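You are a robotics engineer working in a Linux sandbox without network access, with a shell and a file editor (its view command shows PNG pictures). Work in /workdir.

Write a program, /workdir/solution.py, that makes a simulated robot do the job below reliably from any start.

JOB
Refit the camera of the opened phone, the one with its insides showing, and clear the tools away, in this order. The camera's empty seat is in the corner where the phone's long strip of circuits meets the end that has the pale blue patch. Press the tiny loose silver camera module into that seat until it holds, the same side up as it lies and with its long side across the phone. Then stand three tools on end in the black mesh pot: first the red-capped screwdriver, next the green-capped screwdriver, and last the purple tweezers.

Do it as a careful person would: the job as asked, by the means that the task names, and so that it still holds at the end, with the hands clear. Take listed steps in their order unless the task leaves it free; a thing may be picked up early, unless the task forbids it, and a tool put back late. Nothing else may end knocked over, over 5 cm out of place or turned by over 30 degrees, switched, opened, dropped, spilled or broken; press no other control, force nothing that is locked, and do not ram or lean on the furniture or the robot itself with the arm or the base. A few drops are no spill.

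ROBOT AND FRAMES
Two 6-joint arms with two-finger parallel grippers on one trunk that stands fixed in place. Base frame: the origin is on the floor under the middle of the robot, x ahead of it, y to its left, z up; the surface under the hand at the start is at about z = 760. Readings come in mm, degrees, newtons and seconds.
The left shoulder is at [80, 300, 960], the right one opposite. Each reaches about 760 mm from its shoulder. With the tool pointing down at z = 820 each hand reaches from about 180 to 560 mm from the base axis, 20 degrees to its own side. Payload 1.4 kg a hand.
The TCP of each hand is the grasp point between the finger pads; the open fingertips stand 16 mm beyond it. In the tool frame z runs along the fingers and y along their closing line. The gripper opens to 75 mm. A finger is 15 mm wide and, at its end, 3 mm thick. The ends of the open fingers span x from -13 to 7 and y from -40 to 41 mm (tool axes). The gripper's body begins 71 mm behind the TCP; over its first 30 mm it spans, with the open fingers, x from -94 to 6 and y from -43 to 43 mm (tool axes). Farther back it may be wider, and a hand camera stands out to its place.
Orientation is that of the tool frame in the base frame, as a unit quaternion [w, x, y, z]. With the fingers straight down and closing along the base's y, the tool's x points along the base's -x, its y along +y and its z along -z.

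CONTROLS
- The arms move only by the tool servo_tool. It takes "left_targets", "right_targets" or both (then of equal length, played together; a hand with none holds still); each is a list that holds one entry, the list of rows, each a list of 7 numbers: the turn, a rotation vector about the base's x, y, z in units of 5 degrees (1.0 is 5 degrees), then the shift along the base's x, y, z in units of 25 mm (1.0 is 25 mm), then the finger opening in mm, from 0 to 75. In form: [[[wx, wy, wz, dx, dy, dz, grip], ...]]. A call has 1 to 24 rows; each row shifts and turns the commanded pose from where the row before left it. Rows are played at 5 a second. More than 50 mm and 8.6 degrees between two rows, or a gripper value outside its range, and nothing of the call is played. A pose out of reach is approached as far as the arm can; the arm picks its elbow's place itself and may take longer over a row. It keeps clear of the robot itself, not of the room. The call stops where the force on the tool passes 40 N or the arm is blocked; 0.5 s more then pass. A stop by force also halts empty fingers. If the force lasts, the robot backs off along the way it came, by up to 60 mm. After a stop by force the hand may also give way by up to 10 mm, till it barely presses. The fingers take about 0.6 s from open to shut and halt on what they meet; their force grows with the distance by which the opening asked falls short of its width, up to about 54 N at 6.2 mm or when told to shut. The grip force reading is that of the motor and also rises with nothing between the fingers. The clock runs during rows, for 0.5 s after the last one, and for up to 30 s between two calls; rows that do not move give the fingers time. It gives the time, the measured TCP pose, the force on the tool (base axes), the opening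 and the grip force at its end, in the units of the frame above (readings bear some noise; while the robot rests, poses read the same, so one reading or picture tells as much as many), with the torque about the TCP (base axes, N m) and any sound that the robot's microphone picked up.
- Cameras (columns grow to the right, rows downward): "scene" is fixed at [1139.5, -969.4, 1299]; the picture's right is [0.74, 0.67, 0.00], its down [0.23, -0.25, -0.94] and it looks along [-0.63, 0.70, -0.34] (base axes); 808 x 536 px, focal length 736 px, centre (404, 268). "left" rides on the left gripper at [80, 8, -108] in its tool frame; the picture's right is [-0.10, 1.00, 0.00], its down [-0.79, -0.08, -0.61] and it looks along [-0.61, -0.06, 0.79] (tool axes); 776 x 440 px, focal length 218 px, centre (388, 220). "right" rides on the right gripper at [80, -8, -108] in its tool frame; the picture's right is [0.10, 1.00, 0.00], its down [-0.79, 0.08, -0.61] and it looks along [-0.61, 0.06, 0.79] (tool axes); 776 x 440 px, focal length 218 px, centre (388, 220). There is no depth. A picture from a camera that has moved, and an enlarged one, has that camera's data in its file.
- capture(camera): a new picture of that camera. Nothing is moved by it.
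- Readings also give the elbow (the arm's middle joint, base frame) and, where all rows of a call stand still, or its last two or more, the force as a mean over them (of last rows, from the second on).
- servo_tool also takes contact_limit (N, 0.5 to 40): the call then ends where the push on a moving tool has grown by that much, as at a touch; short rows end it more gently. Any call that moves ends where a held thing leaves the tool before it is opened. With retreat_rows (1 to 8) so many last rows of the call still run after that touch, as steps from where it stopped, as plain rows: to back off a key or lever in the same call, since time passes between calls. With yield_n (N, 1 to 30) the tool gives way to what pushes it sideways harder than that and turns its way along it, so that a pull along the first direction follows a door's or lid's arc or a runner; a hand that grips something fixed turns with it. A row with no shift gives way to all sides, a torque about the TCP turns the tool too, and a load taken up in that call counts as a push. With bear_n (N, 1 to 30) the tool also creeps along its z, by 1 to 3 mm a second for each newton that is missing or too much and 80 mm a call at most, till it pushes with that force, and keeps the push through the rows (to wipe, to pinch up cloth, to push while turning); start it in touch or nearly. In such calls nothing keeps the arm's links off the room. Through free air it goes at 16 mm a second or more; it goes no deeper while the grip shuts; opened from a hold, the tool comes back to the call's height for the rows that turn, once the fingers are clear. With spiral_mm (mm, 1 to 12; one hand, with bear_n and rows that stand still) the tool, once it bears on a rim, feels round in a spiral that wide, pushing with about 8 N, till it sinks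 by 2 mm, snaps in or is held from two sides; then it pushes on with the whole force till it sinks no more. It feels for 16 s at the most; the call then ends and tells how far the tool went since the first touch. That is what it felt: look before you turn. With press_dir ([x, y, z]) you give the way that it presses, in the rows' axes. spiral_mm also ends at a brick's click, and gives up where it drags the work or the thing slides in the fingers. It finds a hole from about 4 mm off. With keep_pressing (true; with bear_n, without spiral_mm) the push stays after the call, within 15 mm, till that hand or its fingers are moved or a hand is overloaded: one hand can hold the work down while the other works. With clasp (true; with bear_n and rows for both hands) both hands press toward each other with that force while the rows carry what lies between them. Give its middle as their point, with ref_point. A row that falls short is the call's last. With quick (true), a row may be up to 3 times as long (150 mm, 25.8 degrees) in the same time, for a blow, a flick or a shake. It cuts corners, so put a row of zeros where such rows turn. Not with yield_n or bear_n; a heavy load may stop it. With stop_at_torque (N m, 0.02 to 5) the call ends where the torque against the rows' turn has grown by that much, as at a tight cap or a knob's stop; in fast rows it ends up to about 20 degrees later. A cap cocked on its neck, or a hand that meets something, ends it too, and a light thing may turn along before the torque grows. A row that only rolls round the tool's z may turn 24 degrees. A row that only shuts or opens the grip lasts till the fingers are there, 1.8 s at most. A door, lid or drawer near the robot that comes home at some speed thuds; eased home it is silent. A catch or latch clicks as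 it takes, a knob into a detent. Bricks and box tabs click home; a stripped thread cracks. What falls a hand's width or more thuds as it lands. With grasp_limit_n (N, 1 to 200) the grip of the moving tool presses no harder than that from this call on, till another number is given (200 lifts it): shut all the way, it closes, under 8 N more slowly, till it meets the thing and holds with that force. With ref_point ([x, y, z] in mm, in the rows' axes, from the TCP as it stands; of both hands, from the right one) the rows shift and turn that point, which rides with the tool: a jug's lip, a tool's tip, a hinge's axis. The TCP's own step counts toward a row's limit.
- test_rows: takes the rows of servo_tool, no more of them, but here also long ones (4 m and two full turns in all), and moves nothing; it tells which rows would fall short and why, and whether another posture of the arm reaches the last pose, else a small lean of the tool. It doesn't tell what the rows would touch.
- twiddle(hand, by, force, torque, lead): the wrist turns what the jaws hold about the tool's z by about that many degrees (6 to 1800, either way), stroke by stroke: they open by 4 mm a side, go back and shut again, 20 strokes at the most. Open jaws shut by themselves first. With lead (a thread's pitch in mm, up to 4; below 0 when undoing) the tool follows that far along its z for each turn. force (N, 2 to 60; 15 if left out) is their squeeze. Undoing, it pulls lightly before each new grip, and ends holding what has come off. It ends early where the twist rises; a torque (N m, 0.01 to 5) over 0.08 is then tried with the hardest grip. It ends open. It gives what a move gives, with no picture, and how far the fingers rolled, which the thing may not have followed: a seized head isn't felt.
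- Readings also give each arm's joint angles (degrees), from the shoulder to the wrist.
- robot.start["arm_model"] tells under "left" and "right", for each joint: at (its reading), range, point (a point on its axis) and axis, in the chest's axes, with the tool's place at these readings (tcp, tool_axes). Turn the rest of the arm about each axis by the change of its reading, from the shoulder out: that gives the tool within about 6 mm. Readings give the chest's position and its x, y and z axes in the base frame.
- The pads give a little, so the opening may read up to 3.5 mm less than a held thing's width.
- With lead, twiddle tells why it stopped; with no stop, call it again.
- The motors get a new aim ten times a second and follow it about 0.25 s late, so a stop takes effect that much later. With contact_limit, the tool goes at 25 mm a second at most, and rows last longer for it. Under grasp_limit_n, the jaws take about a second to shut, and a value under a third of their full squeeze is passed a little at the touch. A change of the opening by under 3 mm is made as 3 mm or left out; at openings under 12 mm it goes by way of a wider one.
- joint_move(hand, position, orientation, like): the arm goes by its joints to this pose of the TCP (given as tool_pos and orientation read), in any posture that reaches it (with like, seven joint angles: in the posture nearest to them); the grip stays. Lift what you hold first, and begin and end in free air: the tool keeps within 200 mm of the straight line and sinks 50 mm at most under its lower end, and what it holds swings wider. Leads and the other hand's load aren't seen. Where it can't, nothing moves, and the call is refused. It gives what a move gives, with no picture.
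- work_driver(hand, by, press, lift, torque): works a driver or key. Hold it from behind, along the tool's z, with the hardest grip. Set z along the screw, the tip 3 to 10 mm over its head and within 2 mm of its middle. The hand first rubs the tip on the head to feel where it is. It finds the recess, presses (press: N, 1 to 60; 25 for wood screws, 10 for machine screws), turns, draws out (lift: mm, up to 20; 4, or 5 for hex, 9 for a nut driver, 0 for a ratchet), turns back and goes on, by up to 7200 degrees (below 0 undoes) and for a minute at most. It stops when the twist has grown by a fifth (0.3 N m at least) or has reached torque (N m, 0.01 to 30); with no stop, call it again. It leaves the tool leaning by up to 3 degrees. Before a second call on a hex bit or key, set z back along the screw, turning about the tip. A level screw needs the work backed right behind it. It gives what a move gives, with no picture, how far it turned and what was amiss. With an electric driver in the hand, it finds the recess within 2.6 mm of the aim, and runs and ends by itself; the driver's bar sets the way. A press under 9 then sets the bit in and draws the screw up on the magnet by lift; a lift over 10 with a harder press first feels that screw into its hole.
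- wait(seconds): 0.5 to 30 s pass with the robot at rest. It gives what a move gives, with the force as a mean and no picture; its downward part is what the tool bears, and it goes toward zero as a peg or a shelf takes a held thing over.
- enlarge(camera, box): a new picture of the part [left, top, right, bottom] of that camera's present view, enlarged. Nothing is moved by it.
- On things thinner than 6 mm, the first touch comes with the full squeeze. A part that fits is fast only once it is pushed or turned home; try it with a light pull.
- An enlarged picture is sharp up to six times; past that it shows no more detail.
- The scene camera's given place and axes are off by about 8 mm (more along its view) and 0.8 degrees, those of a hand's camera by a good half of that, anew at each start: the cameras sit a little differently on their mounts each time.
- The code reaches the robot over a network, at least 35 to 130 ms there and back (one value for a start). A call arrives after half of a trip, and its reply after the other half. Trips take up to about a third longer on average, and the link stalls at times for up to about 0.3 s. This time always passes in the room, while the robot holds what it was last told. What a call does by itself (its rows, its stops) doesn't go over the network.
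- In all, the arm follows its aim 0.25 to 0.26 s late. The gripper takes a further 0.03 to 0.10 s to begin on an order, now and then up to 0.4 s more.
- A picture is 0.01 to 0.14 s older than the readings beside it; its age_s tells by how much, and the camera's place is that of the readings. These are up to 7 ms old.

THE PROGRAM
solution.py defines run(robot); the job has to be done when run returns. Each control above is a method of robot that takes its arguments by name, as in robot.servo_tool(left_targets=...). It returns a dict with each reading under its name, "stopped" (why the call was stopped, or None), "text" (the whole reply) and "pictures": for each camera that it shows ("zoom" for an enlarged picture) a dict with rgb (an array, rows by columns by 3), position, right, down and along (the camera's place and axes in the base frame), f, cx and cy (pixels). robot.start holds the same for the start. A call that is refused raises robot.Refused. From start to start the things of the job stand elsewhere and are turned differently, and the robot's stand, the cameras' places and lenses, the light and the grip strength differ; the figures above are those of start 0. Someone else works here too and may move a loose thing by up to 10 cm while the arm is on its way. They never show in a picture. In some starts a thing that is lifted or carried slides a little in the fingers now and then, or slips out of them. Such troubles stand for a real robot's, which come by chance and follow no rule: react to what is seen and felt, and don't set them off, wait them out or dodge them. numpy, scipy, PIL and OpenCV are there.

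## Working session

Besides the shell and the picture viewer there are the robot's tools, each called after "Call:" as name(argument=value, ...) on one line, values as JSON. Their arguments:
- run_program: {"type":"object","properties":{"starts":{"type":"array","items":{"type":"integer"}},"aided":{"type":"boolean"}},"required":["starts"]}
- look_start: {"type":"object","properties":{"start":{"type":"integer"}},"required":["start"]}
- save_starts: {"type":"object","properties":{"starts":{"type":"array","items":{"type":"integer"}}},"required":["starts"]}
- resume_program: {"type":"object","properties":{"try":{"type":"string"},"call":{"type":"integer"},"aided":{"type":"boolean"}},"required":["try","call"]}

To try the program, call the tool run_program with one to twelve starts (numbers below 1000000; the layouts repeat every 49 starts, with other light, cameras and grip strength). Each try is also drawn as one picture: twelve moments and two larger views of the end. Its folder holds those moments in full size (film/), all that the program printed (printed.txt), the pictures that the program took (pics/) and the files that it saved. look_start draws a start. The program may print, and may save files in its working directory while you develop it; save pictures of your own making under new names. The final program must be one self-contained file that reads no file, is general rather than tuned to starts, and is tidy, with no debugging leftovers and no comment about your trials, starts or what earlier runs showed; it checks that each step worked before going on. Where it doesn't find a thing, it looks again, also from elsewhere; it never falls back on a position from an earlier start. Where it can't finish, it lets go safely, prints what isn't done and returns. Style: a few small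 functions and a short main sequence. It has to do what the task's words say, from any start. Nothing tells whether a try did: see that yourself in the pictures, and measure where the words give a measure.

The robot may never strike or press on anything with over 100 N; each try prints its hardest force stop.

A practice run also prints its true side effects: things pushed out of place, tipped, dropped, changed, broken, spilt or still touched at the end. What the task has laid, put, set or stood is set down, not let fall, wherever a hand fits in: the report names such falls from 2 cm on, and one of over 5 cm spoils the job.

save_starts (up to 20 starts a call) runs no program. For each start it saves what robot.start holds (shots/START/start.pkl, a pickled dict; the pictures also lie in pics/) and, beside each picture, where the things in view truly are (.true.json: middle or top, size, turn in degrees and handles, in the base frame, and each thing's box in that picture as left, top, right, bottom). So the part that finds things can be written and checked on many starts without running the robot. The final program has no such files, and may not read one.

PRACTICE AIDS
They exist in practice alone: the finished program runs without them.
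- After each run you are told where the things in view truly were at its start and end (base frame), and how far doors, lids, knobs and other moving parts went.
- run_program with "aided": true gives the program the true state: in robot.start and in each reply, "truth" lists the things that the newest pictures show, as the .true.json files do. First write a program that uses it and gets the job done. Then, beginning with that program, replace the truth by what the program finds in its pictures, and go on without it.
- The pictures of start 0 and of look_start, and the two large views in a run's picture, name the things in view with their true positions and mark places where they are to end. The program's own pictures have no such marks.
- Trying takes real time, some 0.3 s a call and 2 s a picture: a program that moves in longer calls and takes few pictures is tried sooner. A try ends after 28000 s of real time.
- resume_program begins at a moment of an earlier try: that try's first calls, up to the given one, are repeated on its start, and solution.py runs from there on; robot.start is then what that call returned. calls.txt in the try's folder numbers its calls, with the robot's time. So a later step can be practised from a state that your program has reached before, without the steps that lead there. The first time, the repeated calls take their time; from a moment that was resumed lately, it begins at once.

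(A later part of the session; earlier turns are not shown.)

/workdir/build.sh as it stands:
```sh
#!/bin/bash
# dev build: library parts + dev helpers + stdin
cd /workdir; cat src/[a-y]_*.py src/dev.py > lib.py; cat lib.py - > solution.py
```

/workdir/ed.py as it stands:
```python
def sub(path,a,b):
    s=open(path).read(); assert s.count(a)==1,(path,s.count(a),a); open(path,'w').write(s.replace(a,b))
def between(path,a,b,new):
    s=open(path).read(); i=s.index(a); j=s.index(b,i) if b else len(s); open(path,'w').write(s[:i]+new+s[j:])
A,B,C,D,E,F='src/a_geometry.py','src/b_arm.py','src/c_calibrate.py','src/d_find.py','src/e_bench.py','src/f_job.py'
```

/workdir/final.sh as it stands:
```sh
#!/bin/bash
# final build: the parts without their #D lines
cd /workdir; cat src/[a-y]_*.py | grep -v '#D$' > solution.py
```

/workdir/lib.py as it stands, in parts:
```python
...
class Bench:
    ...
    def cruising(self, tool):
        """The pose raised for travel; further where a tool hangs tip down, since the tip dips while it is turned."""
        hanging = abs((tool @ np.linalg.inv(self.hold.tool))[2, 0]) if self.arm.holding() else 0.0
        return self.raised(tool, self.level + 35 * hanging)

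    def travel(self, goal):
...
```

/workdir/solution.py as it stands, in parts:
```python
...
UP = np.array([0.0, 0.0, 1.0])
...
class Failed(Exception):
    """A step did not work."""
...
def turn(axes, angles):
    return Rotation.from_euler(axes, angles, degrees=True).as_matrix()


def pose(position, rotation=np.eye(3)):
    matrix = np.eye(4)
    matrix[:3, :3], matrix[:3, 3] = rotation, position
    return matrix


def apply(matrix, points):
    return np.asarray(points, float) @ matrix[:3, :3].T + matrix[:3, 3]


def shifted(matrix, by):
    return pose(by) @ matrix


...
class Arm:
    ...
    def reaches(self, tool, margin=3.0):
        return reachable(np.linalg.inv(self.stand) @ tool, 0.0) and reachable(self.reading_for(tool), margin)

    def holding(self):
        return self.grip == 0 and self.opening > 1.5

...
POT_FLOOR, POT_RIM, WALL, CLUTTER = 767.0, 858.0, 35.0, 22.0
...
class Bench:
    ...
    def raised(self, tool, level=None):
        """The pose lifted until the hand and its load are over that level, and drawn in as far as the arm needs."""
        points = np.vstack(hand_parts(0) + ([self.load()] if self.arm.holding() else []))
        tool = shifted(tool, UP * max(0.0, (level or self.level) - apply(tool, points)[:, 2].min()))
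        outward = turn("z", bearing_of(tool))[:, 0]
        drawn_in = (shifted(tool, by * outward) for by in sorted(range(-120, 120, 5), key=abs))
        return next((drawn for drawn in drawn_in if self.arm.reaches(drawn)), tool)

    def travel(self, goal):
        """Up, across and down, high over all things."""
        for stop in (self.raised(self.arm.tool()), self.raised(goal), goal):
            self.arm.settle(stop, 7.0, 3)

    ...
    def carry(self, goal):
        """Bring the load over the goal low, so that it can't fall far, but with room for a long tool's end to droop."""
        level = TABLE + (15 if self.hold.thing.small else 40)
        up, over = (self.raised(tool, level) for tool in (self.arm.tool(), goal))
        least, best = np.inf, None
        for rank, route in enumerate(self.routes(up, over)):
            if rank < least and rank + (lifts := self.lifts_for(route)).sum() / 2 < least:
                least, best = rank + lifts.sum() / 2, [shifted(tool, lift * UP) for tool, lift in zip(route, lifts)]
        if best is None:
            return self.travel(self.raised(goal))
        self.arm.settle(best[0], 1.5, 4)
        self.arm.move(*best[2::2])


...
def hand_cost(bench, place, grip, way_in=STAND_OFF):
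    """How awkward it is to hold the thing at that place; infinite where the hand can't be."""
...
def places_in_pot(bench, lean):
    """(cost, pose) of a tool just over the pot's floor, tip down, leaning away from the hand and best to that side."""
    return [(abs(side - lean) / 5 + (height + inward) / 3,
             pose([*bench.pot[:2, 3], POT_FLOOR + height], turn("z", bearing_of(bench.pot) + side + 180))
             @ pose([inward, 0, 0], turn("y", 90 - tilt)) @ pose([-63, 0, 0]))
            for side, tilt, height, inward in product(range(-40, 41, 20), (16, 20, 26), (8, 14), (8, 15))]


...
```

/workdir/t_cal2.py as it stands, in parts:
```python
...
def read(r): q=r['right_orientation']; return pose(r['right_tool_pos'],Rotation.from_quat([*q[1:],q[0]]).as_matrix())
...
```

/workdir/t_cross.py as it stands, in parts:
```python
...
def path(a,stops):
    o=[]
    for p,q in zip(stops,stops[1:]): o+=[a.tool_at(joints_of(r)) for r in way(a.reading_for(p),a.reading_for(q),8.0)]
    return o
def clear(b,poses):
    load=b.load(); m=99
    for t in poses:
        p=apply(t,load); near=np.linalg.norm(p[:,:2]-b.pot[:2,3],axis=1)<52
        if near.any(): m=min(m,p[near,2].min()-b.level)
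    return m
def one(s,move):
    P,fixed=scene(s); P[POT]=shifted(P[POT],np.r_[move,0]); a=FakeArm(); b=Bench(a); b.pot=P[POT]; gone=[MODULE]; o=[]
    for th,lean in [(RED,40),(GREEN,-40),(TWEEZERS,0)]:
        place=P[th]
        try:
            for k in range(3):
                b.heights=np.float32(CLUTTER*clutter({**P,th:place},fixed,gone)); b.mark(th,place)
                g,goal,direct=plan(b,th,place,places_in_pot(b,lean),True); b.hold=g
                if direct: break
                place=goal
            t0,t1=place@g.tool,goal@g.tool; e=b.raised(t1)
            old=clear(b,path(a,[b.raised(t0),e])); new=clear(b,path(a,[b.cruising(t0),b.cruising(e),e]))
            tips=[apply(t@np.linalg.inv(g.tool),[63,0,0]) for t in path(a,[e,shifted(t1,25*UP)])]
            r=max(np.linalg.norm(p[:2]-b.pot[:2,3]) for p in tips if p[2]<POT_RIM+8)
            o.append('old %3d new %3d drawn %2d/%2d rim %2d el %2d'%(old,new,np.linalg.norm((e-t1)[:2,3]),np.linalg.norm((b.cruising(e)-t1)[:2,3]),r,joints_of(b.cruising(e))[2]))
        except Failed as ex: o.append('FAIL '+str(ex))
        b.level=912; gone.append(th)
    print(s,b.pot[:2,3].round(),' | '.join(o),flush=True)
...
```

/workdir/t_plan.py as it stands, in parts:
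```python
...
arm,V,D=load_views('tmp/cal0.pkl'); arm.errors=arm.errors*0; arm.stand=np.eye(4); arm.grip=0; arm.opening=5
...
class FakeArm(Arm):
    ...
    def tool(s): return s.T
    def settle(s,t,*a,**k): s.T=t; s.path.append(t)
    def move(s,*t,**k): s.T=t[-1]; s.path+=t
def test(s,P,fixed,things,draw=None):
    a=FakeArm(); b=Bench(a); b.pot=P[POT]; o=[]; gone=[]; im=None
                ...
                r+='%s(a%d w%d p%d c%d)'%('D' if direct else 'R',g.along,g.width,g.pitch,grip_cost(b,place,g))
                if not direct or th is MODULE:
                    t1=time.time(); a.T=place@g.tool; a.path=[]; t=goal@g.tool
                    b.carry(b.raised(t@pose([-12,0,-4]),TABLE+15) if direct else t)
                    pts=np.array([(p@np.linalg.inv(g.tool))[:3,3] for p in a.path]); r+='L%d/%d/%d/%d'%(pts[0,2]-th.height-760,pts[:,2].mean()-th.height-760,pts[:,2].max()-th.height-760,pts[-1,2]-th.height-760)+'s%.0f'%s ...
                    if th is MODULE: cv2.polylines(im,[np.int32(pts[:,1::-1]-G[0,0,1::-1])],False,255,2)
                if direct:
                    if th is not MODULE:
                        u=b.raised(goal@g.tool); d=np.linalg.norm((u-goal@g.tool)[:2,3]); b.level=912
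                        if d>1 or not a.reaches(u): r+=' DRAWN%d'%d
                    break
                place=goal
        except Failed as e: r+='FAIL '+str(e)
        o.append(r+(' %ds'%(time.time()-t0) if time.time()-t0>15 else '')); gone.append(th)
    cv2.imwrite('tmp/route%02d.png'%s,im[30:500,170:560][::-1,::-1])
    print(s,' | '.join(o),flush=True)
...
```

View /workdir/tmp/a.png

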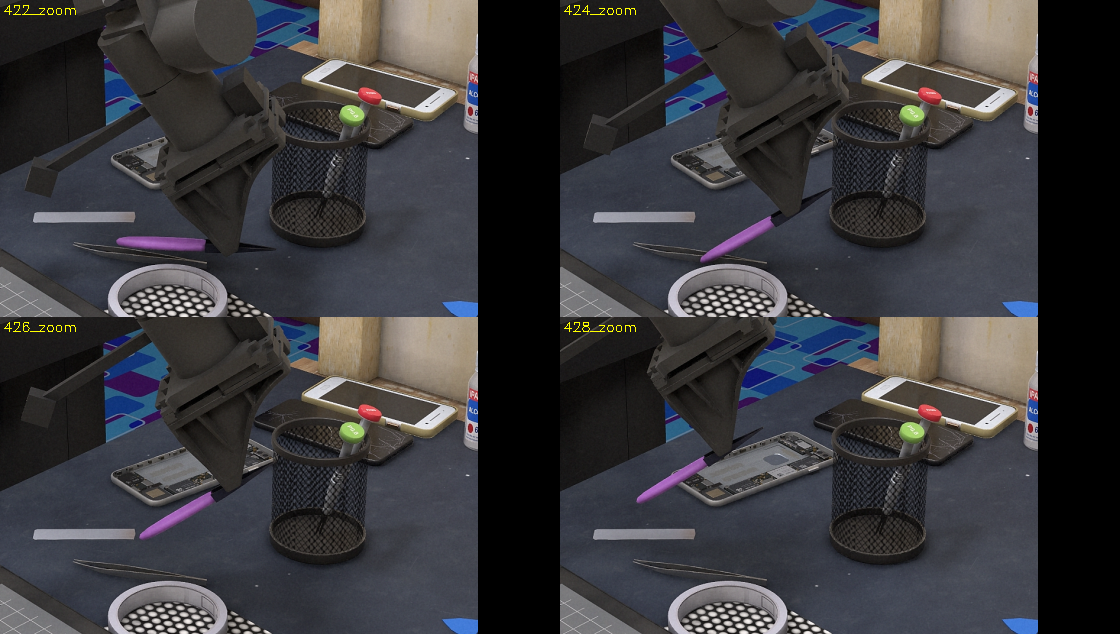

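```bash
cd /workdir
python - <<'E'
from ed import *
sub(E,"15 if self.hold.thing.small else 40)","15 if self.hold.thing.small else 65)")
sub(F,'''    """(cost, pose) of a tool just over the pot's floor, tip down, leaning away from the hand and best to that side."""
    return [(abs(side - lean) / 5 + (height + inward) / 3,''','''    """(cost, pose) of a tool just over the pot's floor, tip down, leaning away from the hand and best to that side.

    The tip is aimed at the near half, so that it still finds the mouth if the tool has swung down in the fingers.
    """
    return [(abs(side - lean) / 5 + (height - inward) / 3,''')
sub(F,"(8, 14), (8, 15))]","(8, 14), (10, 20))]")
s=open('t_cross.py').read()
s=s.replace('''            old=clear(b,path(a,[b.raised(t0),e])); new=clear(b,path(a,[b.cruising(t0),b.cruising(e),e]))
''','''            W=path(a,[b.cruising(t0),b.cruising(e),e]); new=clear(b,W)
            sw=pose([g.along,0,0])@pose([0,0,0],turn('y',30))@pose([-g.along,0,0]); g2=g._replace(tool=np.linalg.inv(sw)@g.tool)
            b.hold=g2; old=clear(b,W); b.hold=g
            r2=max(np.linalg.norm(p[:2]-b.pot[:2,3]) for p in [apply(t@np.linalg.inv(g2.tool),[63,0,0]) for t in path(a,[e,shifted(t1,25*UP)])] if p[2]<POT_RIM+8)
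''').replace("'old %3d new %3d drawn %2d/%2d rim %2d el %2d'%(old,new,","'swung %3d,%2d p%2d c%2d drawn %2d/%2d rim %2d el %2d'%(old,r2,g.pitch,hand_cost(b,goal,g),")
open('t_cross.py','w').write(s)
E
./build.sh </dev/null; cp tmp/final_v11.py solution.py
(timeout 500 python t_cross.py "[(s,(0,0)) for s in (48,37,0,6,12,21,34,41,46)]" > tmp/p0.txt 2>&1 & timeout 500 python t_cross.py "[(3,m) for m in ((0,0),(68,21),(95,20),(70,70),(90,-40))]+[(12,(-40,-30)),(46,(-60,0))]" > tmp/p1.txt 2>&1; wait); cat tmp/p0.txt tmp/p1.txt
```

```text
48 [ 593. -164.] swung  -2,27 p 0 c 7 drawn  0/ 0 rim 20 el 89 | swung   0,27 p 0 c 7 drawn  0/ 0 rim 20 el 82 | swung  -1,27 p 0 c 8 drawn  0/ 0 rim 20 el 99
37 [ 569. -185.] swung   0,27 p 0 c 7 drawn  0/ 0 rim 20 el 97 | swung   0,27 p 0 c 7 drawn  0/ 0 rim 20 el 90 | swung  -1,27 p 0 c 7 drawn  0/ 0 rim 20 el 106
0 [ 624. -197.] swung -25,27 p 0 c 7 drawn  0/ 0 rim 20 el 81 | swung   0,27 p 0 c 7 drawn  0/ 0 rim 20 el 74 | swung  -1,27 p 0 c 7 drawn  0/ 0 rim 20 el 92
6 [ 649. -185.] swung  -3,27 p10 c10 drawn  0/ 0 rim 20 el 84 | swung   2,28 p 0 c 7 drawn  0/ 0 rim 20 el 71 | swung  -2,27 p 0 c 7 drawn  0/ 0 rim 20 el 84
12 [ 519. -222.] swung  -8,27 p10 c10 drawn  0/ 0 rim 20 el 122 | swung   0,27 p 0 c 7 drawn  0/ 0 rim 20 el 105 | swung  -9,28 p 0 c 8 drawn  0/ 0 rim 20 el 125
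21 [ 566. -127.] swung  -1,28 p 0 c 7 drawn  0/ 0 rim 20 el 99 | swung   2,28 p 0 c 7 drawn  0/ 0 rim 20 el 93 | swung  -2,27 p 0 c 7 drawn  0/ 0 rim 20 el 103
34 [ 586. -261.] swung  -8,27 p10 c10 drawn  0/ 0 rim 20 el 106 | swung   0,27 p10 c10 drawn  0/ 0 rim 20 el 101 | swung  -4,28 p 0 c 8 drawn  0/ 0 rim 20 el 111
41 [ 636. -204.] swung  -9,27 p10 c10 drawn  0/ 0 rim 20 el 89 | swung   0,27 p 0 c 7 drawn  0/ 0 rim 20 el 69 | swung   0,28 p 0 c 8 drawn  0/ 0 rim 20 el 95
46 [ 527. -158.] swung  -3,27 p 0 c 7 drawn  0/ 0 rim 20 el 106 | swung   0,27 p 0 c 7 drawn  0/ 0 rim 20 el 100 | swung  -8,27 p 0 c 8 drawn  0/ 0 rim 20 el 114
3 [ 666. -122.] swung  -5,27 p10 c11 drawn  0/ 0 rim 20 el 61 | swung   0,27 p10 c10 drawn  0/ 0 rim 20 el 65 | swung  -2,27 p 0 c 8 drawn  0/ 0 rim 20 el 72
3 [ 734. -101.] swung   0,27 p10 c10 drawn  0/ 4 rim 20 el 25 | swung   0,27 p10 c10 drawn 10/20 rim 24 el 30 | swung   1,28 p 0 c 8 drawn  0/ 0 rim 20 el 45
3 [ 761. -102.] swung   0,27 p10 c10 drawn  0/ 0 rim 20 el 33 | swung   0,27 p10 c10 drawn  0/10 rim 20 el 30 | swung   1,28 p 0 c 8 drawn  0/10 rim 20 el 30
3 [736. -52.] swung   0,27 p10 c10 drawn  0/ 0 rim 20 el 41 | swung   0,27 p10 c10 drawn  0/ 0 rim 20 el 28 | swung  -1,27 p 0 c 7 drawn  5/20 rim 22 el 28
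3 [ 756. -162.] swung   0,28 p10 c12 drawn  0/ 0 rim 20 el 27 | swung   2,28 p10 c12 drawn  0/ 9 rim 20 el 26 | swung  -1,27 p 0 c 7 drawn  0/10 rim 20 el 28
12 [ 479. -252.] swung  -7,27 p 0 c 7 drawn  0/ 0 rim 20 el 121 | swung   0,27 p 0 c 7 drawn  0/ 0 rim 20 el 114 | swung -14,27 p 0 c 8 drawn  0/ 0 rim 20 el 128
46 [ 467. -158.] swung  -9,28 p 0 c 7 drawn  0/ 0 rim 20 el 124 | swung   0,27 p 0 c 7 drawn  0/ 0 rim 20 el 112 | swung -18,27 p 0 c 7 drawn  0/ 0 rim 20 el 126
```

```bash
cd /workdir; python - <<'E'
from ed import *
sub(E,'''        """The pose raised for travel; further where a tool hangs tip down, since the tip dips while it is turned."""
        hanging = abs((tool @ np.linalg.inv(self.hold.tool))[2, 0]) if self.arm.holding() else 0.0
        return self.raised(tool, self.level + 35 * hanging)
''','''        """The pose raised for travel; further with a long tool, whose tip dips while it is turned upright."""
        if not self.arm.holding() or self.hold.thing.small:
            return self.raised(tool)
        return self.raised(tool, self.level + 20 + 20 * abs((tool @ np.linalg.inv(self.hold.tool))[2, 0]))
''')
s=open('t_plan.py').read()
s=s.replace("def settle(s,t,*a,**k): s.T=t; s.path.append(t)","def settle(s,t,*a,**k):\n        if not s.reaches(t,0.5): raise Failed('UNREACH')\n        s.T=t; s.path.append(t)")
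s=s.replace("u=b.raised(goal@g.tool); d=","a.T=place@g.tool; b.travel(b.raised(goal@g.tool)); dd=np.linalg.norm((b.cruising(place@g.tool)-place@g.tool)[:2,3]); r+=' UP%d'%dd if dd>40 else ''; u=b.raised(goal@g.tool); d=")
open('t_plan.py','w').write(s)
E
./build.sh </dev/null; cp tmp/final_v11.py solution.py
(timeout 500 python t_plan.py "range(0,49,2)" > tmp/p0.txt 2>&1 &  timeout 500 python t_plan.py "range(1,49,2)" > tmp/p1.txt 2>&1; wait); cat tmp/p0.txt tmp/p1.txt > tmp/p.txt; wc -l < tmp/p.txt; grep -c "L65/65/65/65" tmp/p.txt; grep "FAIL\|UP\|DRAWN\|L1[0-9][0-9]\|Error" tmp/p.txt | sort -n | awk -F'|' '{split($1,a," "); print a[1] "|" $2 "|" $3 "|" $4}' | cut -c1-170; timeout 70 python t_cross.py "[(0,(0,0)),(46,(-60,0))]"
```

```text
49
39
0| R(a22 w9 p0 c0)L65/65/65/65s100D(a-30 w9 p0 c0) | D(a-30 w9 p0 c6) UP49 | D(a-30 w15 p0 c7) UP45
1| R(a22 w9 p0 c0)L65/65/65/65s0D(a-30 w9 p0 c3) | D(a-30 w9 p0 c10) UP49 | R(a22 w15 p30 c18)L65/65/65/65s-100D(a-30 w15 p0 c0)
3| D(a-30 w9 p10 c2) | D(a-30 w9 p10 c3) | R(a22 w15 p36 c12)L65/65/65/65s40D(a-30 w15 p0 c0) UP54
6| D(a-30 w9 p10 c2) | D(a-30 w9 p0 c0) UP49 | R(a-30 w15 p36 c22)L172/165/172/152s80D(a-30 w15 p0 c0)
8| D(a-30 w9 p0 c0) | D(a-30 w9 p0 c0) UP50 | R(a22 w15 p30 c8)L65/65/65/65s60D(a-30 w15 p0 c0) UP50
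14| D(a-30 w9 p10 c13) | D(a-30 w9 p0 c0) UP49 | R(a22 w15 p36 c9)L65/65/65/65s40D(a-30 w15 p0 c0)
32| D(a-30 w9 p10 c12) | D(a-30 w9 p0 c0) UP49 | R(a22 w15 p30 c8)L65/65/65/65s40D(a-30 w15 p0 c0)
33| R(a22 w9 p0 c0)L65/65/65/65s0D(a-30 w9 p0 c0) | D(a-30 w9 p0 c0) UP50 | R(a22 w15 p36 c11)L65/65/65/65s20D(a-30 w15 p0 c0)
35| D(a-30 w9 p10 c3) | D(a-30 w9 p0 c0) UP49 | R(a22 w15 p30 c8)L65/65/65/65s-100D(a-30 w15 p0 c0)
36| D(a-30 w9 p0 c0) | D(a-30 w9 p0 c0) UP49 | R(a-30 w15 p30 c7)L65/65/65/65s20D(a-30 w15 p0 c0)
41| D(a-30 w9 p10 c12) | D(a-30 w9 p0 c5) UP49 | R(a22 w15 p36 c20)L172/165/172/152s40D(a-30 w15 p0 c0)
0 [ 624. -197.] swung -10,27 p 0 c 7 drawn  0/ 0 rim 20 el 80 | swung   0,27 p 0 c 7 drawn  0/ 0 rim 20 el 72 | swung  -1,27 p 0 c 7 drawn  0/ 0 rim 20 el 91
46 [ 467. -158.] swung   0,28 p 0 c 7 drawn  0/ 0 rim 20 el 123 | swung   0,27 p 0 c 7 drawn  0/ 0 rim 20 el 111 | swung -13,27 p 0 c 7 drawn  0/ 0 rim 20 el 125
```

```bash
cd /workdir; ./final.sh; cp solution.py tmp/final_v12.py; rm -rf tmp/src_v12; cp -r src tmp/src_v12; awk 'length>120' solution.py; grep -n "[^.]log(\|dump(\|#D" solution.py; python -m py_compile solution.py; diff tmp/final_v10.py solution.py
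```

```text
685a686,691
>     def cruising(self, tool):
>         """The pose raised for travel; further with a long tool, whose tip dips while it is turned upright."""
>         if not self.arm.holding() or self.hold.thing.small:
>             return self.raised(tool)
>         return self.raised(tool, self.level + 20 + 20 * abs((tool @ np.linalg.inv(self.hold.tool))[2, 0]))
> 
688c694
<         for stop in (self.raised(self.arm.tool()), self.raised(goal), goal):
---
>         for stop in (self.cruising(self.arm.tool()), self.cruising(goal), goal):
719,720c725,727
<         """Bring the load over the goal as close to the bench as the things on it allow, so that it can't fall far."""
<         up, over = (self.raised(tool, TABLE + 15) for tool in (self.arm.tool(), goal))
---
>         """Bring the load over the goal low, so that it can't fall far, but with room for a long tool's end to droop."""
>         level = TABLE + (15 if self.hold.thing.small else 65)
>         up, over = (self.raised(tool, level) for tool in (self.arm.tool(), goal))
1081,1082c1088,1092
<     """(cost, pose) of a tool just over the pot's floor, tip down, leaning away from the hand and best to that side."""
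<     return [(abs(side - lean) / 5 + (height + inward) / 3,
---
>     """(cost, pose) of a tool just over the pot's floor, tip down, leaning away from the hand and best to that side.
> 
>     The tip is aimed at the near half, so that it still finds the mouth if the tool has swung down in the fingers.
>     """
>     return [(abs(side - lean) / 5 + (height - inward) / 3,
1085c1095
<             for side, tilt, height, inward in product(range(-40, 41, 20), (16, 20, 26), (8, 14), (8, 15))]
---
>             for side, tilt, height, inward in product(range(-40, 41, 20), (16, 20, 26), (8, 14), (10, 20))]
1095c1105,1106
<     for aside in (0, 6, -6):
---
>     # The limit grows from try to try, since in a stretched arm the joints' friction alone reads as a touch.
>     for aside, limit in ((0, 10), (6, 20), (-6, 28)):
1098c1109
<                 arm.settle(shifted(tool, height * UP + aside * tool[:3, 1]), 2.5, 2, contact_limit=10)
---
>                 arm.settle(shifted(tool, height * UP + aside * tool[:3, 1]), 2.5, 2, contact_limit=limit)
```

Call:
run_program(starts=[331,342,346,353,354,355,356,357,358,359,360,361])

```text
start 331: the program ran to its end; ended at 644 s after 469 calls; force stops 0; side effects: none; picture: runs/058_start331/film.png
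truly, at the start (base frame, mm): opened phone middle [405.0, -156.0, 763.0], turned -100.0 degrees; red-capped screwdriver middle [428.0, -267.0, 766.0], turned 87.0 degrees; pen pot middle [569.0, -185.0, 809.0], turned -132.0 degrees; green-capped screwdriver middle [432.0, -310.0, 766.0], turned 87.0 degrees; purple tweezers middle [553.0, -313.0, 766.0], turned 39.0 degrees; steel pry card middle [413.0, -310.0, 760.0], turned -138.0 degrees; green swivel cap middle [493.0, -302.0, 770.0], turned to -2.9 degrees (shut 0.0, open 360.0); red swivel cap middle [489.0, -259.0, 770.0], turned to -2.9 degrees (shut 0.0, open 360.0); heating plate switch middle [413.0, -418.0, 780.0], turned to -11.0 degrees (shut -11.0, open 11.0); steel tweezers leg middle [498.0, -329.0, 763.0], turned to -0.0 degrees (shut 0.0, open 1.0); steel tweezers middle [493.0, -325.0, 763.0], turned -154.0 degrees; purple tweezers leg middle [549.0, -313.0, 766.0], turned to -0.0 degrees (shut 0.0, open 1.0); camera module middle [490.0, -170.0, 761.0], turned -82.0 degrees; tape roll middle [566.0, -370.0, 770.0], turned -160.0 degrees; bubble wrap middle [582.0, -366.0, 761.0], its own corners [[533.0, -314.0, 761.0], [527.0, -410.0, 761.0], [631.0, -418.0, 761.0], [637.0, -322.0, 761.0]], 100% lying open; screen heating plate middle [511.0, -494.0, 771.0], turned -93.0 degrees
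truly, at the end (base frame, mm): opened phone middle [405.0, -156.0, 763.0], turned -100.0 degrees; red-capped screwdriver middle [580.0, -189.0, 813.0], turned 77.0 degrees; pen pot middle [569.0, -184.0, 809.0], turned -132.0 degrees; green-capped screwdriver middle [569.0, -187.0, 813.0], turned 94.0 degrees; purple tweezers middle [565.0, -177.0, 820.0], turned -166.0 degrees; steel pry card middle [413.0, -310.0, 760.0], turned -138.0 degrees; heating plate switch middle [413.0, -418.0, 780.0], turned to -11.0 degrees (shut -11.0, open 11.0); steel tweezers leg middle [498.0, -329.0, 763.0], turned to -0.0 degrees (shut 0.0, open 1.0); steel tweezers middle [493.0, -325.0, 763.0], turned -154.0 degrees; green swivel cap middle [597.0, -208.0, 864.0], turned to -16.9 degrees (shut 0.0, open 360.0); purple tweezers leg middle [566.0, -179.0, 823.0], turned to -0.0 degrees (shut 0.0, open 1.0); red swivel cap middle [592.0, -157.0, 864.0], turned to -25.6 degrees (shut 0.0, open 360.0); tape roll middle [566.0, -370.0, 770.0], turned -160.0 degrees; white phone middle [456.0, 79.0, 765.0], turned -85.0 degrees; yellowed phone case middle [456.0, 79.0, 765.0], turned -85.0 degrees; bubble wrap middle [582.0, -366.0, 761.0], its own corners [[533.0, -314.0, 761.0], [527.0, -410.0, 761.0], [631.0, -418.0, 761.0], [637.0, -322.0, 761.0]], 100% lying open
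truly, parts that move: green swivel cap turns from 0 (shut) to 360 (open) degrees: -2.9 at the start, -17.8 to -2.8 on the way, -16.9 at the end; red swivel cap turns from 0 (shut) to 360 (open) degrees: -2.9 at the start, -25.6 to -1.8 on the way, -25.6 at the end; heating plate switch turns from -11 (shut) to 11 (open) degrees: -11 at the start, -11 to -11 on the way, -11 at the end; steel tweezers leg turns from 0 (shut) to 1 (open) degrees: -0 at the start, -0 to -0 on the way, -0 at the end; purple tweezers leg turns from 0 (shut) to 1 (open) degrees: -0 at the start, -0 to 1.1 on the way, -0 at the end; heating plate dial turns from 0 (shut) to 240 (open) degrees: 0 at the start, 0 to 0 on the way, 0 at the end; cracked black phone side key slides from 0 (shut) to 1 (open) mm: -0 at the start, -0 to -0 on the way, -0 at the end; opened phone side key slides from 0 (shut) to 1 (open) mm: -0 at the start, -0 to -0 on the way, -0 at the end
The job is done.

start 342: the program ran to its end; ended at 495 s after 339 calls; force stops 0; side effects: none; picture: runs/058_start342/film.png
truly, at the start (base frame, mm): opened phone middle [360.0, -143.0, 763.0], turned 155.0 degrees; red-capped screwdriver middle [428.0, -267.0, 766.0], turned 87.0 degrees; pen pot middle [593.0, -164.0, 809.0], turned 38.0 degrees; green-capped screwdriver middle [432.0, -310.0, 766.0], turned 87.0 degrees; purple tweezers middle [432.0, -372.0, 764.0], turned 173.0 degrees; steel pry card middle [413.0, -310.0, 760.0], turned -138.0 degrees; purple tweezers leg middle [434.0, -375.0, 764.0], turned to -0.0 degrees (shut 0.0, open 1.0); green swivel cap middle [493.0, -302.0, 770.0], turned to -2.9 degrees (shut 0.0, open 360.0); red swivel cap middle [489.0, -259.0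, 770.0], turned to -2.9 degrees (shut 0.0, open 360.0); heating plate switch middle [413.0, -418.0, 780.0], turned to -11.0 degrees (shut -11.0, open 11.0); opened phone side key middle [380.0, -194.0, 764.0], slid to -0.0 (shut 0.0, open 1.0); steel tweezers leg middle [498.0, -329.0, 763.0], turned to -0.0 degrees (shut 0.0, open 1.0); steel tweezers middle [493.0, -325.0, 763.0], turned -154.0 degrees; camera module middle [490.0, -170.0, 761.0], turned -82.0 degrees; tape roll middle [566.0, -370.0, 770.0], turned -160.0 degrees; bubble wrap middle [582.0, -366.0, 761.0], its own corners [[533.0, -314.0, 761.0], [527.0, -410.0, 761.0], [630.0, -418.0, 761.0], [637.0, -322.0, 761.0]], 100% lying open
truly, at the end (base frame, mm): opened phone middle [360.0, -143.0, 763.0], turned 155.0 degrees; red-capped screwdriver middle [602.0, -166.0, 813.0], turned -171.0 degrees; pen pot middle [591.0, -165.0, 809.0], turned 38.0 degrees; green-capped screwdriver middle [593.0, -168.0, 814.0], turned 84.0 degrees; purple tweezers middle [587.0, -162.0, 819.0], turned -169.0 degrees; steel pry card middle [413.0, -310.0, 760.0], turned -138.0 degrees; heating plate switch middle [413.0, -418.0, 780.0], turned to -11.0 degrees (shut -11.0, open 11.0); camera module middle [414.0, -189.0, 763.0], turned -26.0 degrees; steel tweezers leg middle [498.0, -329.0, 763.0], turned to -0.0 degrees (shut 0.0, open 1.0); steel tweezers middle [493.0, -325.0, 763.0], turned -154.0 degrees; white phone middle [456.0, 79.0, 765.0], turned -85.0 degrees; yellowed phone case middle [456.0, 79.0, 765.0], turned -85.0 degrees; tape roll middle [566.0, -370.0, 770.0], turned -160.0 degrees; green swivel cap middle [620.0, -188.0, 866.0], turned to -36.6 degrees (shut 0.0, open 360.0); purple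 tweezers leg middle [589.0, -159.0, 821.0], turned to -0.0 degrees (shut 0.0, open 1.0); bubble wrap middle [582.0, -366.0, 761.0], its own corners [[533.0, -314.0, 761.0], [527.0, -410.0, 761.0], [630.0, -418.0, 761.0], [637.0, -322.0, 761.0]], 100% lying open
truly, parts that move: purple tweezers leg turns from 0 (shut) to 1 (open) degrees: -0 at the start, -0 to -0 on the way, -0 at the end; green swivel cap turns from 0 (shut) to 360 (open) degrees: -2.9 at the start, -37.5 to 0.2 on the way, -36.6 at the end; red swivel cap turns from 0 (shut) to 360 (open) degrees: -2.9 at the start, -2.9 to 36.4 on the way, 35.9 at the end; heating plate switch turns from -11 (shut) to 11 (open) degrees: -11 at the start, -11 to -11 on the way, -11 at the end; opened phone side key slides from 0 (shut) to 1 (open) mm: -0 at the start, -0 to -0 on the way, -0 at the end; steel tweezers leg turns from 0 (shut) to 1 (open) degrees: -0 at the start, -0 to -0 on the way, -0 at the end; heating plate dial turns from 0 (shut) to 240 (open) degrees: 0 at the start, 0 to 0 on the way, 0 at the end; cracked black phone side key slides from 0 (shut) to 1 (open) mm: -0 at the start, -0 to -0 on the way, -0 at the end
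Trying again: stopped in row 8 (right hand): the held thing left the tool
The job is done.

start 346: the program ran to its end; ended at 597 s after 421 calls; force stops 0; side effects: none; picture: runs/058_start346/film.png
truly, at the start (base frame, mm): opened phone middle [477.0, -140.0, 763.0], turned 21.0 degrees; red-capped screwdriver middle [528.0, -267.0, 766.0], turned 87.0 degrees; pen pot middle [666.0, -122.0, 809.0], turned 70.0 degrees; green-capped screwdriver middle [532.0, -310.0, 766.0], turned 87.0 degrees; purple tweezers middle [653.0, -313.0, 766.0], turned 39.0 degrees; steel pry card middle [513.0, -310.0, 760.0], turned -138.0 degrees; heating plate switch middle [513.0, -418.0, 780.0], turned to -11.0 degrees (shut -11.0, open 11.0); opened phone side key middle [426.0, -119.0, 764.0], slid to -0.0 (shut 0.0, open 1.0); green swivel cap middle [593.0, -302.0, 770.0], turned to -2.9 degrees (shut 0.0, open 360.0); red swivel cap middle [589.0, -259.0, 770.0], turned to -2.9 degrees (shut 0.0, open 360.0); steel tweezers leg middle [598.0, -329.0, 763.0], turned to -0.0 degrees (shut 0.0, open 1.0); steel tweezers middle [593.0, -325.0, 763.0], turned -154.0 degrees; camera module middle [590.0, -170.0, 761.0], turned -82.0 degrees; purple tweezers leg middle [649.0, -313.0, 766.0], turned to -0.0 degrees (shut 0.0, open 1.0); heating plate dial middle [514.0, -541.0, 788.0], turned to 0.0 degrees (shut 0.0, open 240.0); used phone battery middle [450.0, -555.0, 762.0], turned -94.0 degrees
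truly, at the end (base frame, mm): opened phone middle [477.0, -140.0, 763.0], turned 21.0 degrees; red-capped screwdriver middle [662.0, -125.0, 813.0], turned -61.0 degrees; pen pot middle [658.0, -125.0, 809.0], turned 71.0 degrees; green-capped screwdriver middle [654.0, -132.0, 813.0], turned 1.0 degrees; purple tweezers middle [643.0, -114.0, 820.0], turned -117.0 degrees; steel pry card middle [513.0, -311.0, 760.0], turned -138.0 degrees; heating plate switch middle [513.0, -418.0, 780.0], turned to -11.0 degrees (shut -11.0, open 11.0); camera module middle [406.0, -147.0, 763.0], turned -159.0 degrees; opened phone side key middle [426.0, -119.0, 764.0], slid to -0.0 (shut 0.0, open 1.0); steel tweezers leg middle [598.0, -329.0, 763.0], turned to -0.0 degrees (shut 0.0, open 1.0); steel tweezers middle [593.0, -325.0, 763.0], turned -154.0 degrees; white phone middle [556.0, 79.0, 765.0], turned -85.0 degrees; yellowed phone case middle [556.0, 79.0, 765.0], turned -85.0 degrees; heating plate dial middle [514.0, -541.0, 788.0], turned to 0.0 degrees (shut 0.0, open 240.0); used phone battery middle [450.0, -555.0, 762.0], turned -94.0 degrees; tape roll middle [666.0, -370.0, 770.0], turned -160.0 degrees
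truly, parts that move: heating plate switch turns from -11 (shut) to 11 (open) degrees: -11 at the start, -11 to -11 on the way, -11 at the end; opened phone side key slides from 0 (shut) to 1 (open) mm: -0 at the start, -0 to -0 on the way, -0 at the end; green swivel cap turns from 0 (shut) to 360 (open) degrees: -2.9 at the start, -3.3 to -0.4 on the way, -0.4 at the end; red swivel cap turns from 0 (shut) to 360 (open) degrees: -2.9 at the start, -3.9 to 22.5 on the way, 18.2 at the end; steel tweezers leg turns from 0 (shut) to 1 (open) degrees: -0 at the start, -0 to -0 on the way, -0 at the end; purple tweezers leg turns from 0 (shut) to 1 (open) degrees: -0 at the start, -0 to 1.1 on the way, -0 at the end; heating plate dial turns from 0 (shut) to 240 (open) degrees: 0 at the start, 0 to 0 on the way, 0 at the end; white phone side key slides from 0 (shut) to 1 (open) mm: -0 at the start, -0 to -0 on the way, -0 at the end
The job is done.

start 353: the program ran to its end; ended at 568 s after 394 calls; force stops 0; side effects: none; picture: runs/058_start353/film.png
truly, at the start (base frame, mm): opened phone middle [402.0, -142.0, 763.0], turned -85.0 degrees; red-capped screwdriver middle [428.0, -267.0, 766.0], turned 87.0 degrees; pen pot middle [568.0, -186.0, 809.0], turned 127.0 degrees; green-capped screwdriver middle [432.0, -310.0, 766.0], turned 87.0 degrees; purple tweezers middle [410.0, -370.0, 764.0], turned -166.0 degrees; steel pry card middle [413.0, -310.0, 760.0], turned -138.0 degrees; purple tweezers leg middle [414.0, -372.0, 764.0], turned to -0.0 degrees (shut 0.0, open 1.0); green swivel cap middle [493.0, -302.0, 770.0], turned to -2.9 degrees (shut 0.0, open 360.0); red swivel cap middle [489.0, -259.0, 770.0], turned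 to -2.9 degrees (shut 0.0, open 360.0); heating plate switch middle [413.0, -418.0, 780.0], turned to -11.0 degrees (shut -11.0, open 11.0); steel tweezers leg middle [498.0, -329.0, 763.0], turned to -0.0 degrees (shut 0.0, open 1.0); steel tweezers middle [493.0, -325.0, 763.0], turned -154.0 degrees; camera module middle [490.0, -170.0, 761.0], turned -82.0 degrees; tape roll middle [566.0, -370.0, 770.0], turned -160.0 degrees; bubble wrap middle [582.0, -366.0, 761.0], its own corners [[533.0, -314.0, 761.0], [527.0, -410.0, 761.0], [630.0, -418.0, 761.0], [637.0, -322.0, 761.0]], 100% lying open; screen heating plate middle [511.0, -494.0, 771.0], turned -93.0 degrees
truly, at the end (base frame, mm): opened phone middle [402.0, -142.0, 763.0], turned -85.0 degrees; red-capped screwdriver middle [571.0, -188.0, 813.0], turned -28.0 degrees; pen pot middle [567.0, -187.0, 809.0], turned 126.0 degrees; green-capped screwdriver middle [559.0, -200.0, 813.0], turned 23.0 degrees; purple tweezers middle [565.0, -188.0, 821.0], turned 172.0 degrees; steel pry card middle [413.0, -310.0, 760.0], turned -138.0 degrees; heating plate switch middle [413.0, -418.0, 780.0], turned to -11.0 degrees (shut -11.0, open 11.0); steel tweezers leg middle [498.0, -328.0, 763.0], turned to -0.0 degrees (shut 0.0, open 1.0); steel tweezers middle [493.0, -325.0, 763.0], turned -153.0 degrees; green swivel cap middle [590.0, -216.0, 866.0], turned to -50.0 degrees (shut 0.0, open 360.0); purple tweezers leg middle [567.0, -191.0, 823.0], turned to -0.0 degrees (shut 0.0, open 1.0); white phone middle [456.0, 79.0, 765.0], turned -85.0 degrees; yellowed phone case middle [456.0, 79.0, 765.0], turned -85.0 degrees; red swivel cap middle [583.0, -155.0, 864.0], turned to -1.7 degrees (shut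 0.0, open 360.0); tape roll middle [566.0, -370.0, 770.0], turned -160.0 degrees; bubble wrap middle [582.0, -366.0, 761.0], its own corners [[533.0, -314.0, 761.0], [527.0, -410.0, 761.0], [631.0, -418.0, 761.0], [637.0, -322.0, 761.0]], 100% lying open
truly, parts that move: purple tweezers leg turns from 0 (shut) to 1 (open) degrees: -0 at the start, -0 to 0.1 on the way, -0 at the end; green swivel cap turns from 0 (shut) to 360 (open) degrees: -2.9 at the start, -50 to -2.1 on the way, -50 at the end; red swivel cap turns from 0 (shut) to 360 (open) degrees: -2.9 at the start, -4.3 to 1.8 on the way, -1.7 at the end; heating plate switch turns from -11 (shut) to 11 (open) degrees: -11 at the start, -11 to -11 on the way, -11 at the end; steel tweezers leg turns from 0 (shut) to 1 (open) degrees: -0 at the start, -0 to -0 on the way, -0 at the end; heating plate dial turns from 0 (shut) to 240 (open) degrees: 0 at the start, 0 to 0 on the way, 0 at the end; white phone side key slides from 0 (shut) to 1 (open) mm: -0 at the start, -0 to -0 on the way, -0 at the end; cracked black phone side key slides from 0 (shut) to 1 (open) mm: -0 at the start, -0 to -0 on the way, -0 at the end
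The job is done.

start 354: the program ran to its end; ended at 425 s after 300 calls; force stops 0; side effects: none; picture: runs/058_start354/film.png
truly, at the start (base frame, mm): opened phone middle [387.0, -155.0, 763.0], turned 0.0 degrees; red-capped screwdriver middle [378.0, -317.0, 766.0], turned 87.0 degrees; pen pot middle [542.0, -241.0, 809.0], turned -39.0 degrees; green-capped screwdriver middle [382.0, -360.0, 766.0], turned 87.0 degrees; purple tweezers middle [373.0, -416.0, 764.0], turned 180.0 degrees; red swivel cap middle [439.0, -309.0, 770.0], turned to -2.9 degrees (shut 0.0, open 360.0); green swivel cap middle [443.0, -352.0, 770.0], turned to -2.9 degrees (shut 0.0, open 360.0); steel pry card middle [363.0, -360.0, 760.0], turned -138.0 degrees; steel tweezers middle [443.0, -375.0, 763.0], turned -154.0 degrees; steel tweezers leg middle [448.0, -379.0, 763.0], turned to -0.0 degrees (shut 0.0, open 1.0); camera module middle [440.0, -220.0, 761.0], turned -82.0 degrees; purple tweezers leg middle [375.0, -419.0, 764.0], turned to -0.0 degrees (shut 0.0, open 1.0); heating plate switch middle [363.0, -468.0, 780.0], turned to -11.0 degrees (shut -11.0, open 11.0); tape roll middle [516.0, -420.0, 770.0], turned -160.0 degrees; bubble wrap middle [532.0, -416.0, 761.0], its own corners [[483.0, -364.0, 761.0], [477.0, -460.0, 761.0], [580.0, -468.0, 761.0], [587.0, -372.0, 761.0]], 100% lying open; cracked black phone middle [405.0, -54.0, 764.0], turned -88.0 degrees
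truly, at the end (base frame, mm): opened phone middle [387.0, -155.0, 763.0], turned 0.0 degrees; red-capped screwdriver middle [552.0, -244.0, 813.0], turned -4.0 degrees; pen pot middle [543.0, -241.0, 809.0], turned -39.0 degrees; green-capped screwdriver middle [541.0, -244.0, 813.0], turned 61.0 degrees; purple tweezers middle [536.0, -239.0, 821.0], turned -176.0 degrees; steel pry card middle [363.0, -360.0, 760.0], turned -138.0 degrees; purple tweezers leg middle [537.0, -242.0, 824.0], turned to -0.0 degrees (shut 0.0, open 1.0); green swivel cap middle [568.0, -266.0, 865.0], turned to -27.6 degrees (shut 0.0, open 360.0); steel tweezers middle [443.0, -375.0, 763.0], turned -155.0 degrees; steel tweezers leg middle [448.0, -379.0, 763.0], turned to -0.0 degrees (shut 0.0, open 1.0); red swivel cap middle [566.0, -213.0, 865.0], turned to -8.4 degrees (shut 0.0, open 360.0); heating plate switch middle [363.0, -468.0, 780.0], turned to -11.0 degrees (shut -11.0, open 11.0); camera module middle [319.0, -136.0, 763.0], turned -3.0 degrees; tape roll middle [516.0, -420.0, 770.0], turned -160.0 degrees; bubble wrap middle [532.0, -416.0, 761.0], its own corners [[483.0, -364.0, 761.0], [477.0, -460.0, 761.0], [581.0, -468.0, 761.0], [587.0, -372.0, 761.0]], 100% lying open; white phone middle [406.0, 29.0, 765.0], turned -85.0 degrees
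truly, parts that move: red swivel cap turns from 0 (shut) to 360 (open) degrees: -2.9 at the start, -8.4 to 0.5 on the way, -8.4 at the end; green swivel cap turns from 0 (shut) to 360 (open) degrees: -2.9 at the start, -28.2 to -2.9 on the way, -27.6 at the end; steel tweezers leg turns from 0 (shut) to 1 (open) degrees: -0 at the start, -0 to -0 on the way, -0 at the end; purple tweezers leg turns from 0 (shut) to 1 (open) degrees: -0 at the start, -0 to 0.2 on the way, -0 at the end; heating plate switch turns from -11 (shut) to 11 (open) degrees: -11 at the start, -11 to -11 on the way, -11 at the end; white phone side key slides from 0 (shut) to 1 (open) mm: -0 at the start, -0 to -0 on the way, -0 at the end; cracked black phone side key slides from 0 (shut) to 1 (open) mm: -0 at the start, -0 to -0 on the way, -0 at the end; heating plate dial turns from 0 (shut) to 240 (open) degrees: 0 at the start, 0 to 0 on the way, 0 at the end
The job is done.

start 355: the program ran to its end; ended at 898 s after 629 calls; force stops 0; side effects: none; picture: runs/058_start355/film.png
truly, at the start (base frame, mm): opened phone middle [326.0, -203.0, 763.0], turned 110.0 degrees; red-capped screwdriver middle [378.0, -317.0, 766.0], turned 87.0 degrees; pen pot middle [519.0, -222.0, 809.0], turned 29.0 degrees; green-capped screwdriver middle [382.0, -360.0, 766.0], turned 87.0 degrees; purple tweezers middle [503.0, -363.0, 766.0], turned 39.0 degrees; red swivel cap middle [439.0, -309.0, 770.0], turned to -2.9 degrees (shut 0.0, open 360.0); green swivel cap middle [443.0, -352.0, 770.0], turned to -2.9 degrees (shut 0.0, open 360.0); steel pry card middle [363.0, -360.0, 760.0], turned -138.0 degrees; steel tweezers middle [443.0, -375.0, 763.0],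 turned -154.0 degrees; steel tweezers leg middle [448.0, -379.0, 763.0], turned to -0.0 degrees (shut 0.0, open 1.0); camera module middle [440.0, -220.0, 761.0], turned -82.0 degrees; opened phone side key middle [304.0, -254.0, 764.0], slid to -0.0 (shut 0.0, open 1.0); purple tweezers leg middle [499.0, -363.0, 766.0], turned to -0.0 degrees (shut 0.0, open 1.0); heating plate switch middle [363.0, -468.0, 780.0], turned to -11.0 degrees (shut -11.0, open 11.0); tape roll middle [516.0, -420.0, 770.0], turned -160.0 degrees; bubble wrap middle [532.0, -416.0, 761.0], its own corners [[483.0, -364.0, 761.0], [477.0, -460.0, 761.0], [581.0, -468.0, 761.0], [587.0, -372.0, 761.0]], 100% lying open
truly, at the end (base frame, mm): opened phone middle [326.0, -203.0, 763.0], turned 110.0 degrees; red-capped screwdriver middle [527.0, -208.0, 818.0], turned -58.0 degrees; pen pot middle [520.0, -222.0, 809.0], turned 29.0 degrees; green-capped screwdriver middle [518.0, -227.0, 813.0], turned 158.0 degrees; purple tweezers middle [452.0, -211.0, 764.0], turned -100.0 degrees; green swivel cap middle [548.0, -244.0, 865.0], turned to -18.6 degrees (shut 0.0, open 360.0); red swivel cap middle [540.0, -188.0, 876.0], turned to 11.0 degrees (shut 0.0, open 360.0); steel pry card middle [363.0, -360.0, 760.0], turned -138.0 degrees; camera module middle [332.0, -274.0, 763.0], turned -69.0 degrees; steel tweezers middle [443.0, -375.0, 763.0], turned -154.0 degrees; steel tweezers leg middle [448.0, -379.0, 763.0], turned to -0.0 degrees (shut 0.0, open 1.0); opened phone side key middle [304.0, -254.0, 764.0], slid to -0.0 (shut 0.0, open 1.0); purple tweezers leg middle [455.0, -209.0, 764.0], turned to -0.0 degrees (shut 0.0, open 1.0); heating plate switch middle [363.0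, -468.0, 780.0], turned to -11.0 degrees (shut -11.0, open 11.0); tape roll middle [516.0, -420.0, 770.0], turned -160.0 degrees; bubble wrap middle [532.0, -416.0, 761.0], its own corners [[483.0, -364.0, 761.0], [477.0, -460.0, 761.0], [580.0, -468.0, 761.0], [587.0, -372.0, 761.0]], 100% lying open
truly, parts that move: red swivel cap turns from 0 (shut) to 360 (open) degrees: -2.9 at the start, -2.9 to 11.8 on the way, 11 at the end; green swivel cap turns from 0 (shut) to 360 (open) degrees: -2.9 at the start, -18.6 to -2 on the way, -18.6 at the end; steel tweezers leg turns from 0 (shut) to 1 (open) degrees: -0 at the start, -0 to -0 on the way, -0 at the end; opened phone side key slides from 0 (shut) to 1 (open) mm: -0 at the start, -0 to -0 on the way, -0 at the end; purple tweezers leg turns from 0 (shut) to 1 (open) degrees: -0 at the start, -0 to 1.1 on the way, -0 at the end; heating plate switch turns from -11 (shut) to 11 (open) degrees: -11 at the start, -11 to -11 on the way, -11 at the end; white phone side key slides from 0 (shut) to 1 (open) mm: -0 at the start, -0 to -0 on the way, -0 at the end; cracked black phone side key slides from 0 (shut) to 1 (open) mm: -0 at the start, -0 to -0 on the way, -0 at the end
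Trying again: stopped in row 3 (right hand): the held thing left the tool
Trying again: stopped in row 1 (right hand): the held thing left the tool
Trying again: the pair of purple tweezers is not where it should be
Trying again: the hand has no room to move the pair of purple tweezers
Trying again: the hand has no room to move the pair of purple tweezers
Trying again: the hand has no room to move the pair of purple tweezers
Trying again: the hand has no room to move the pair of purple tweezers
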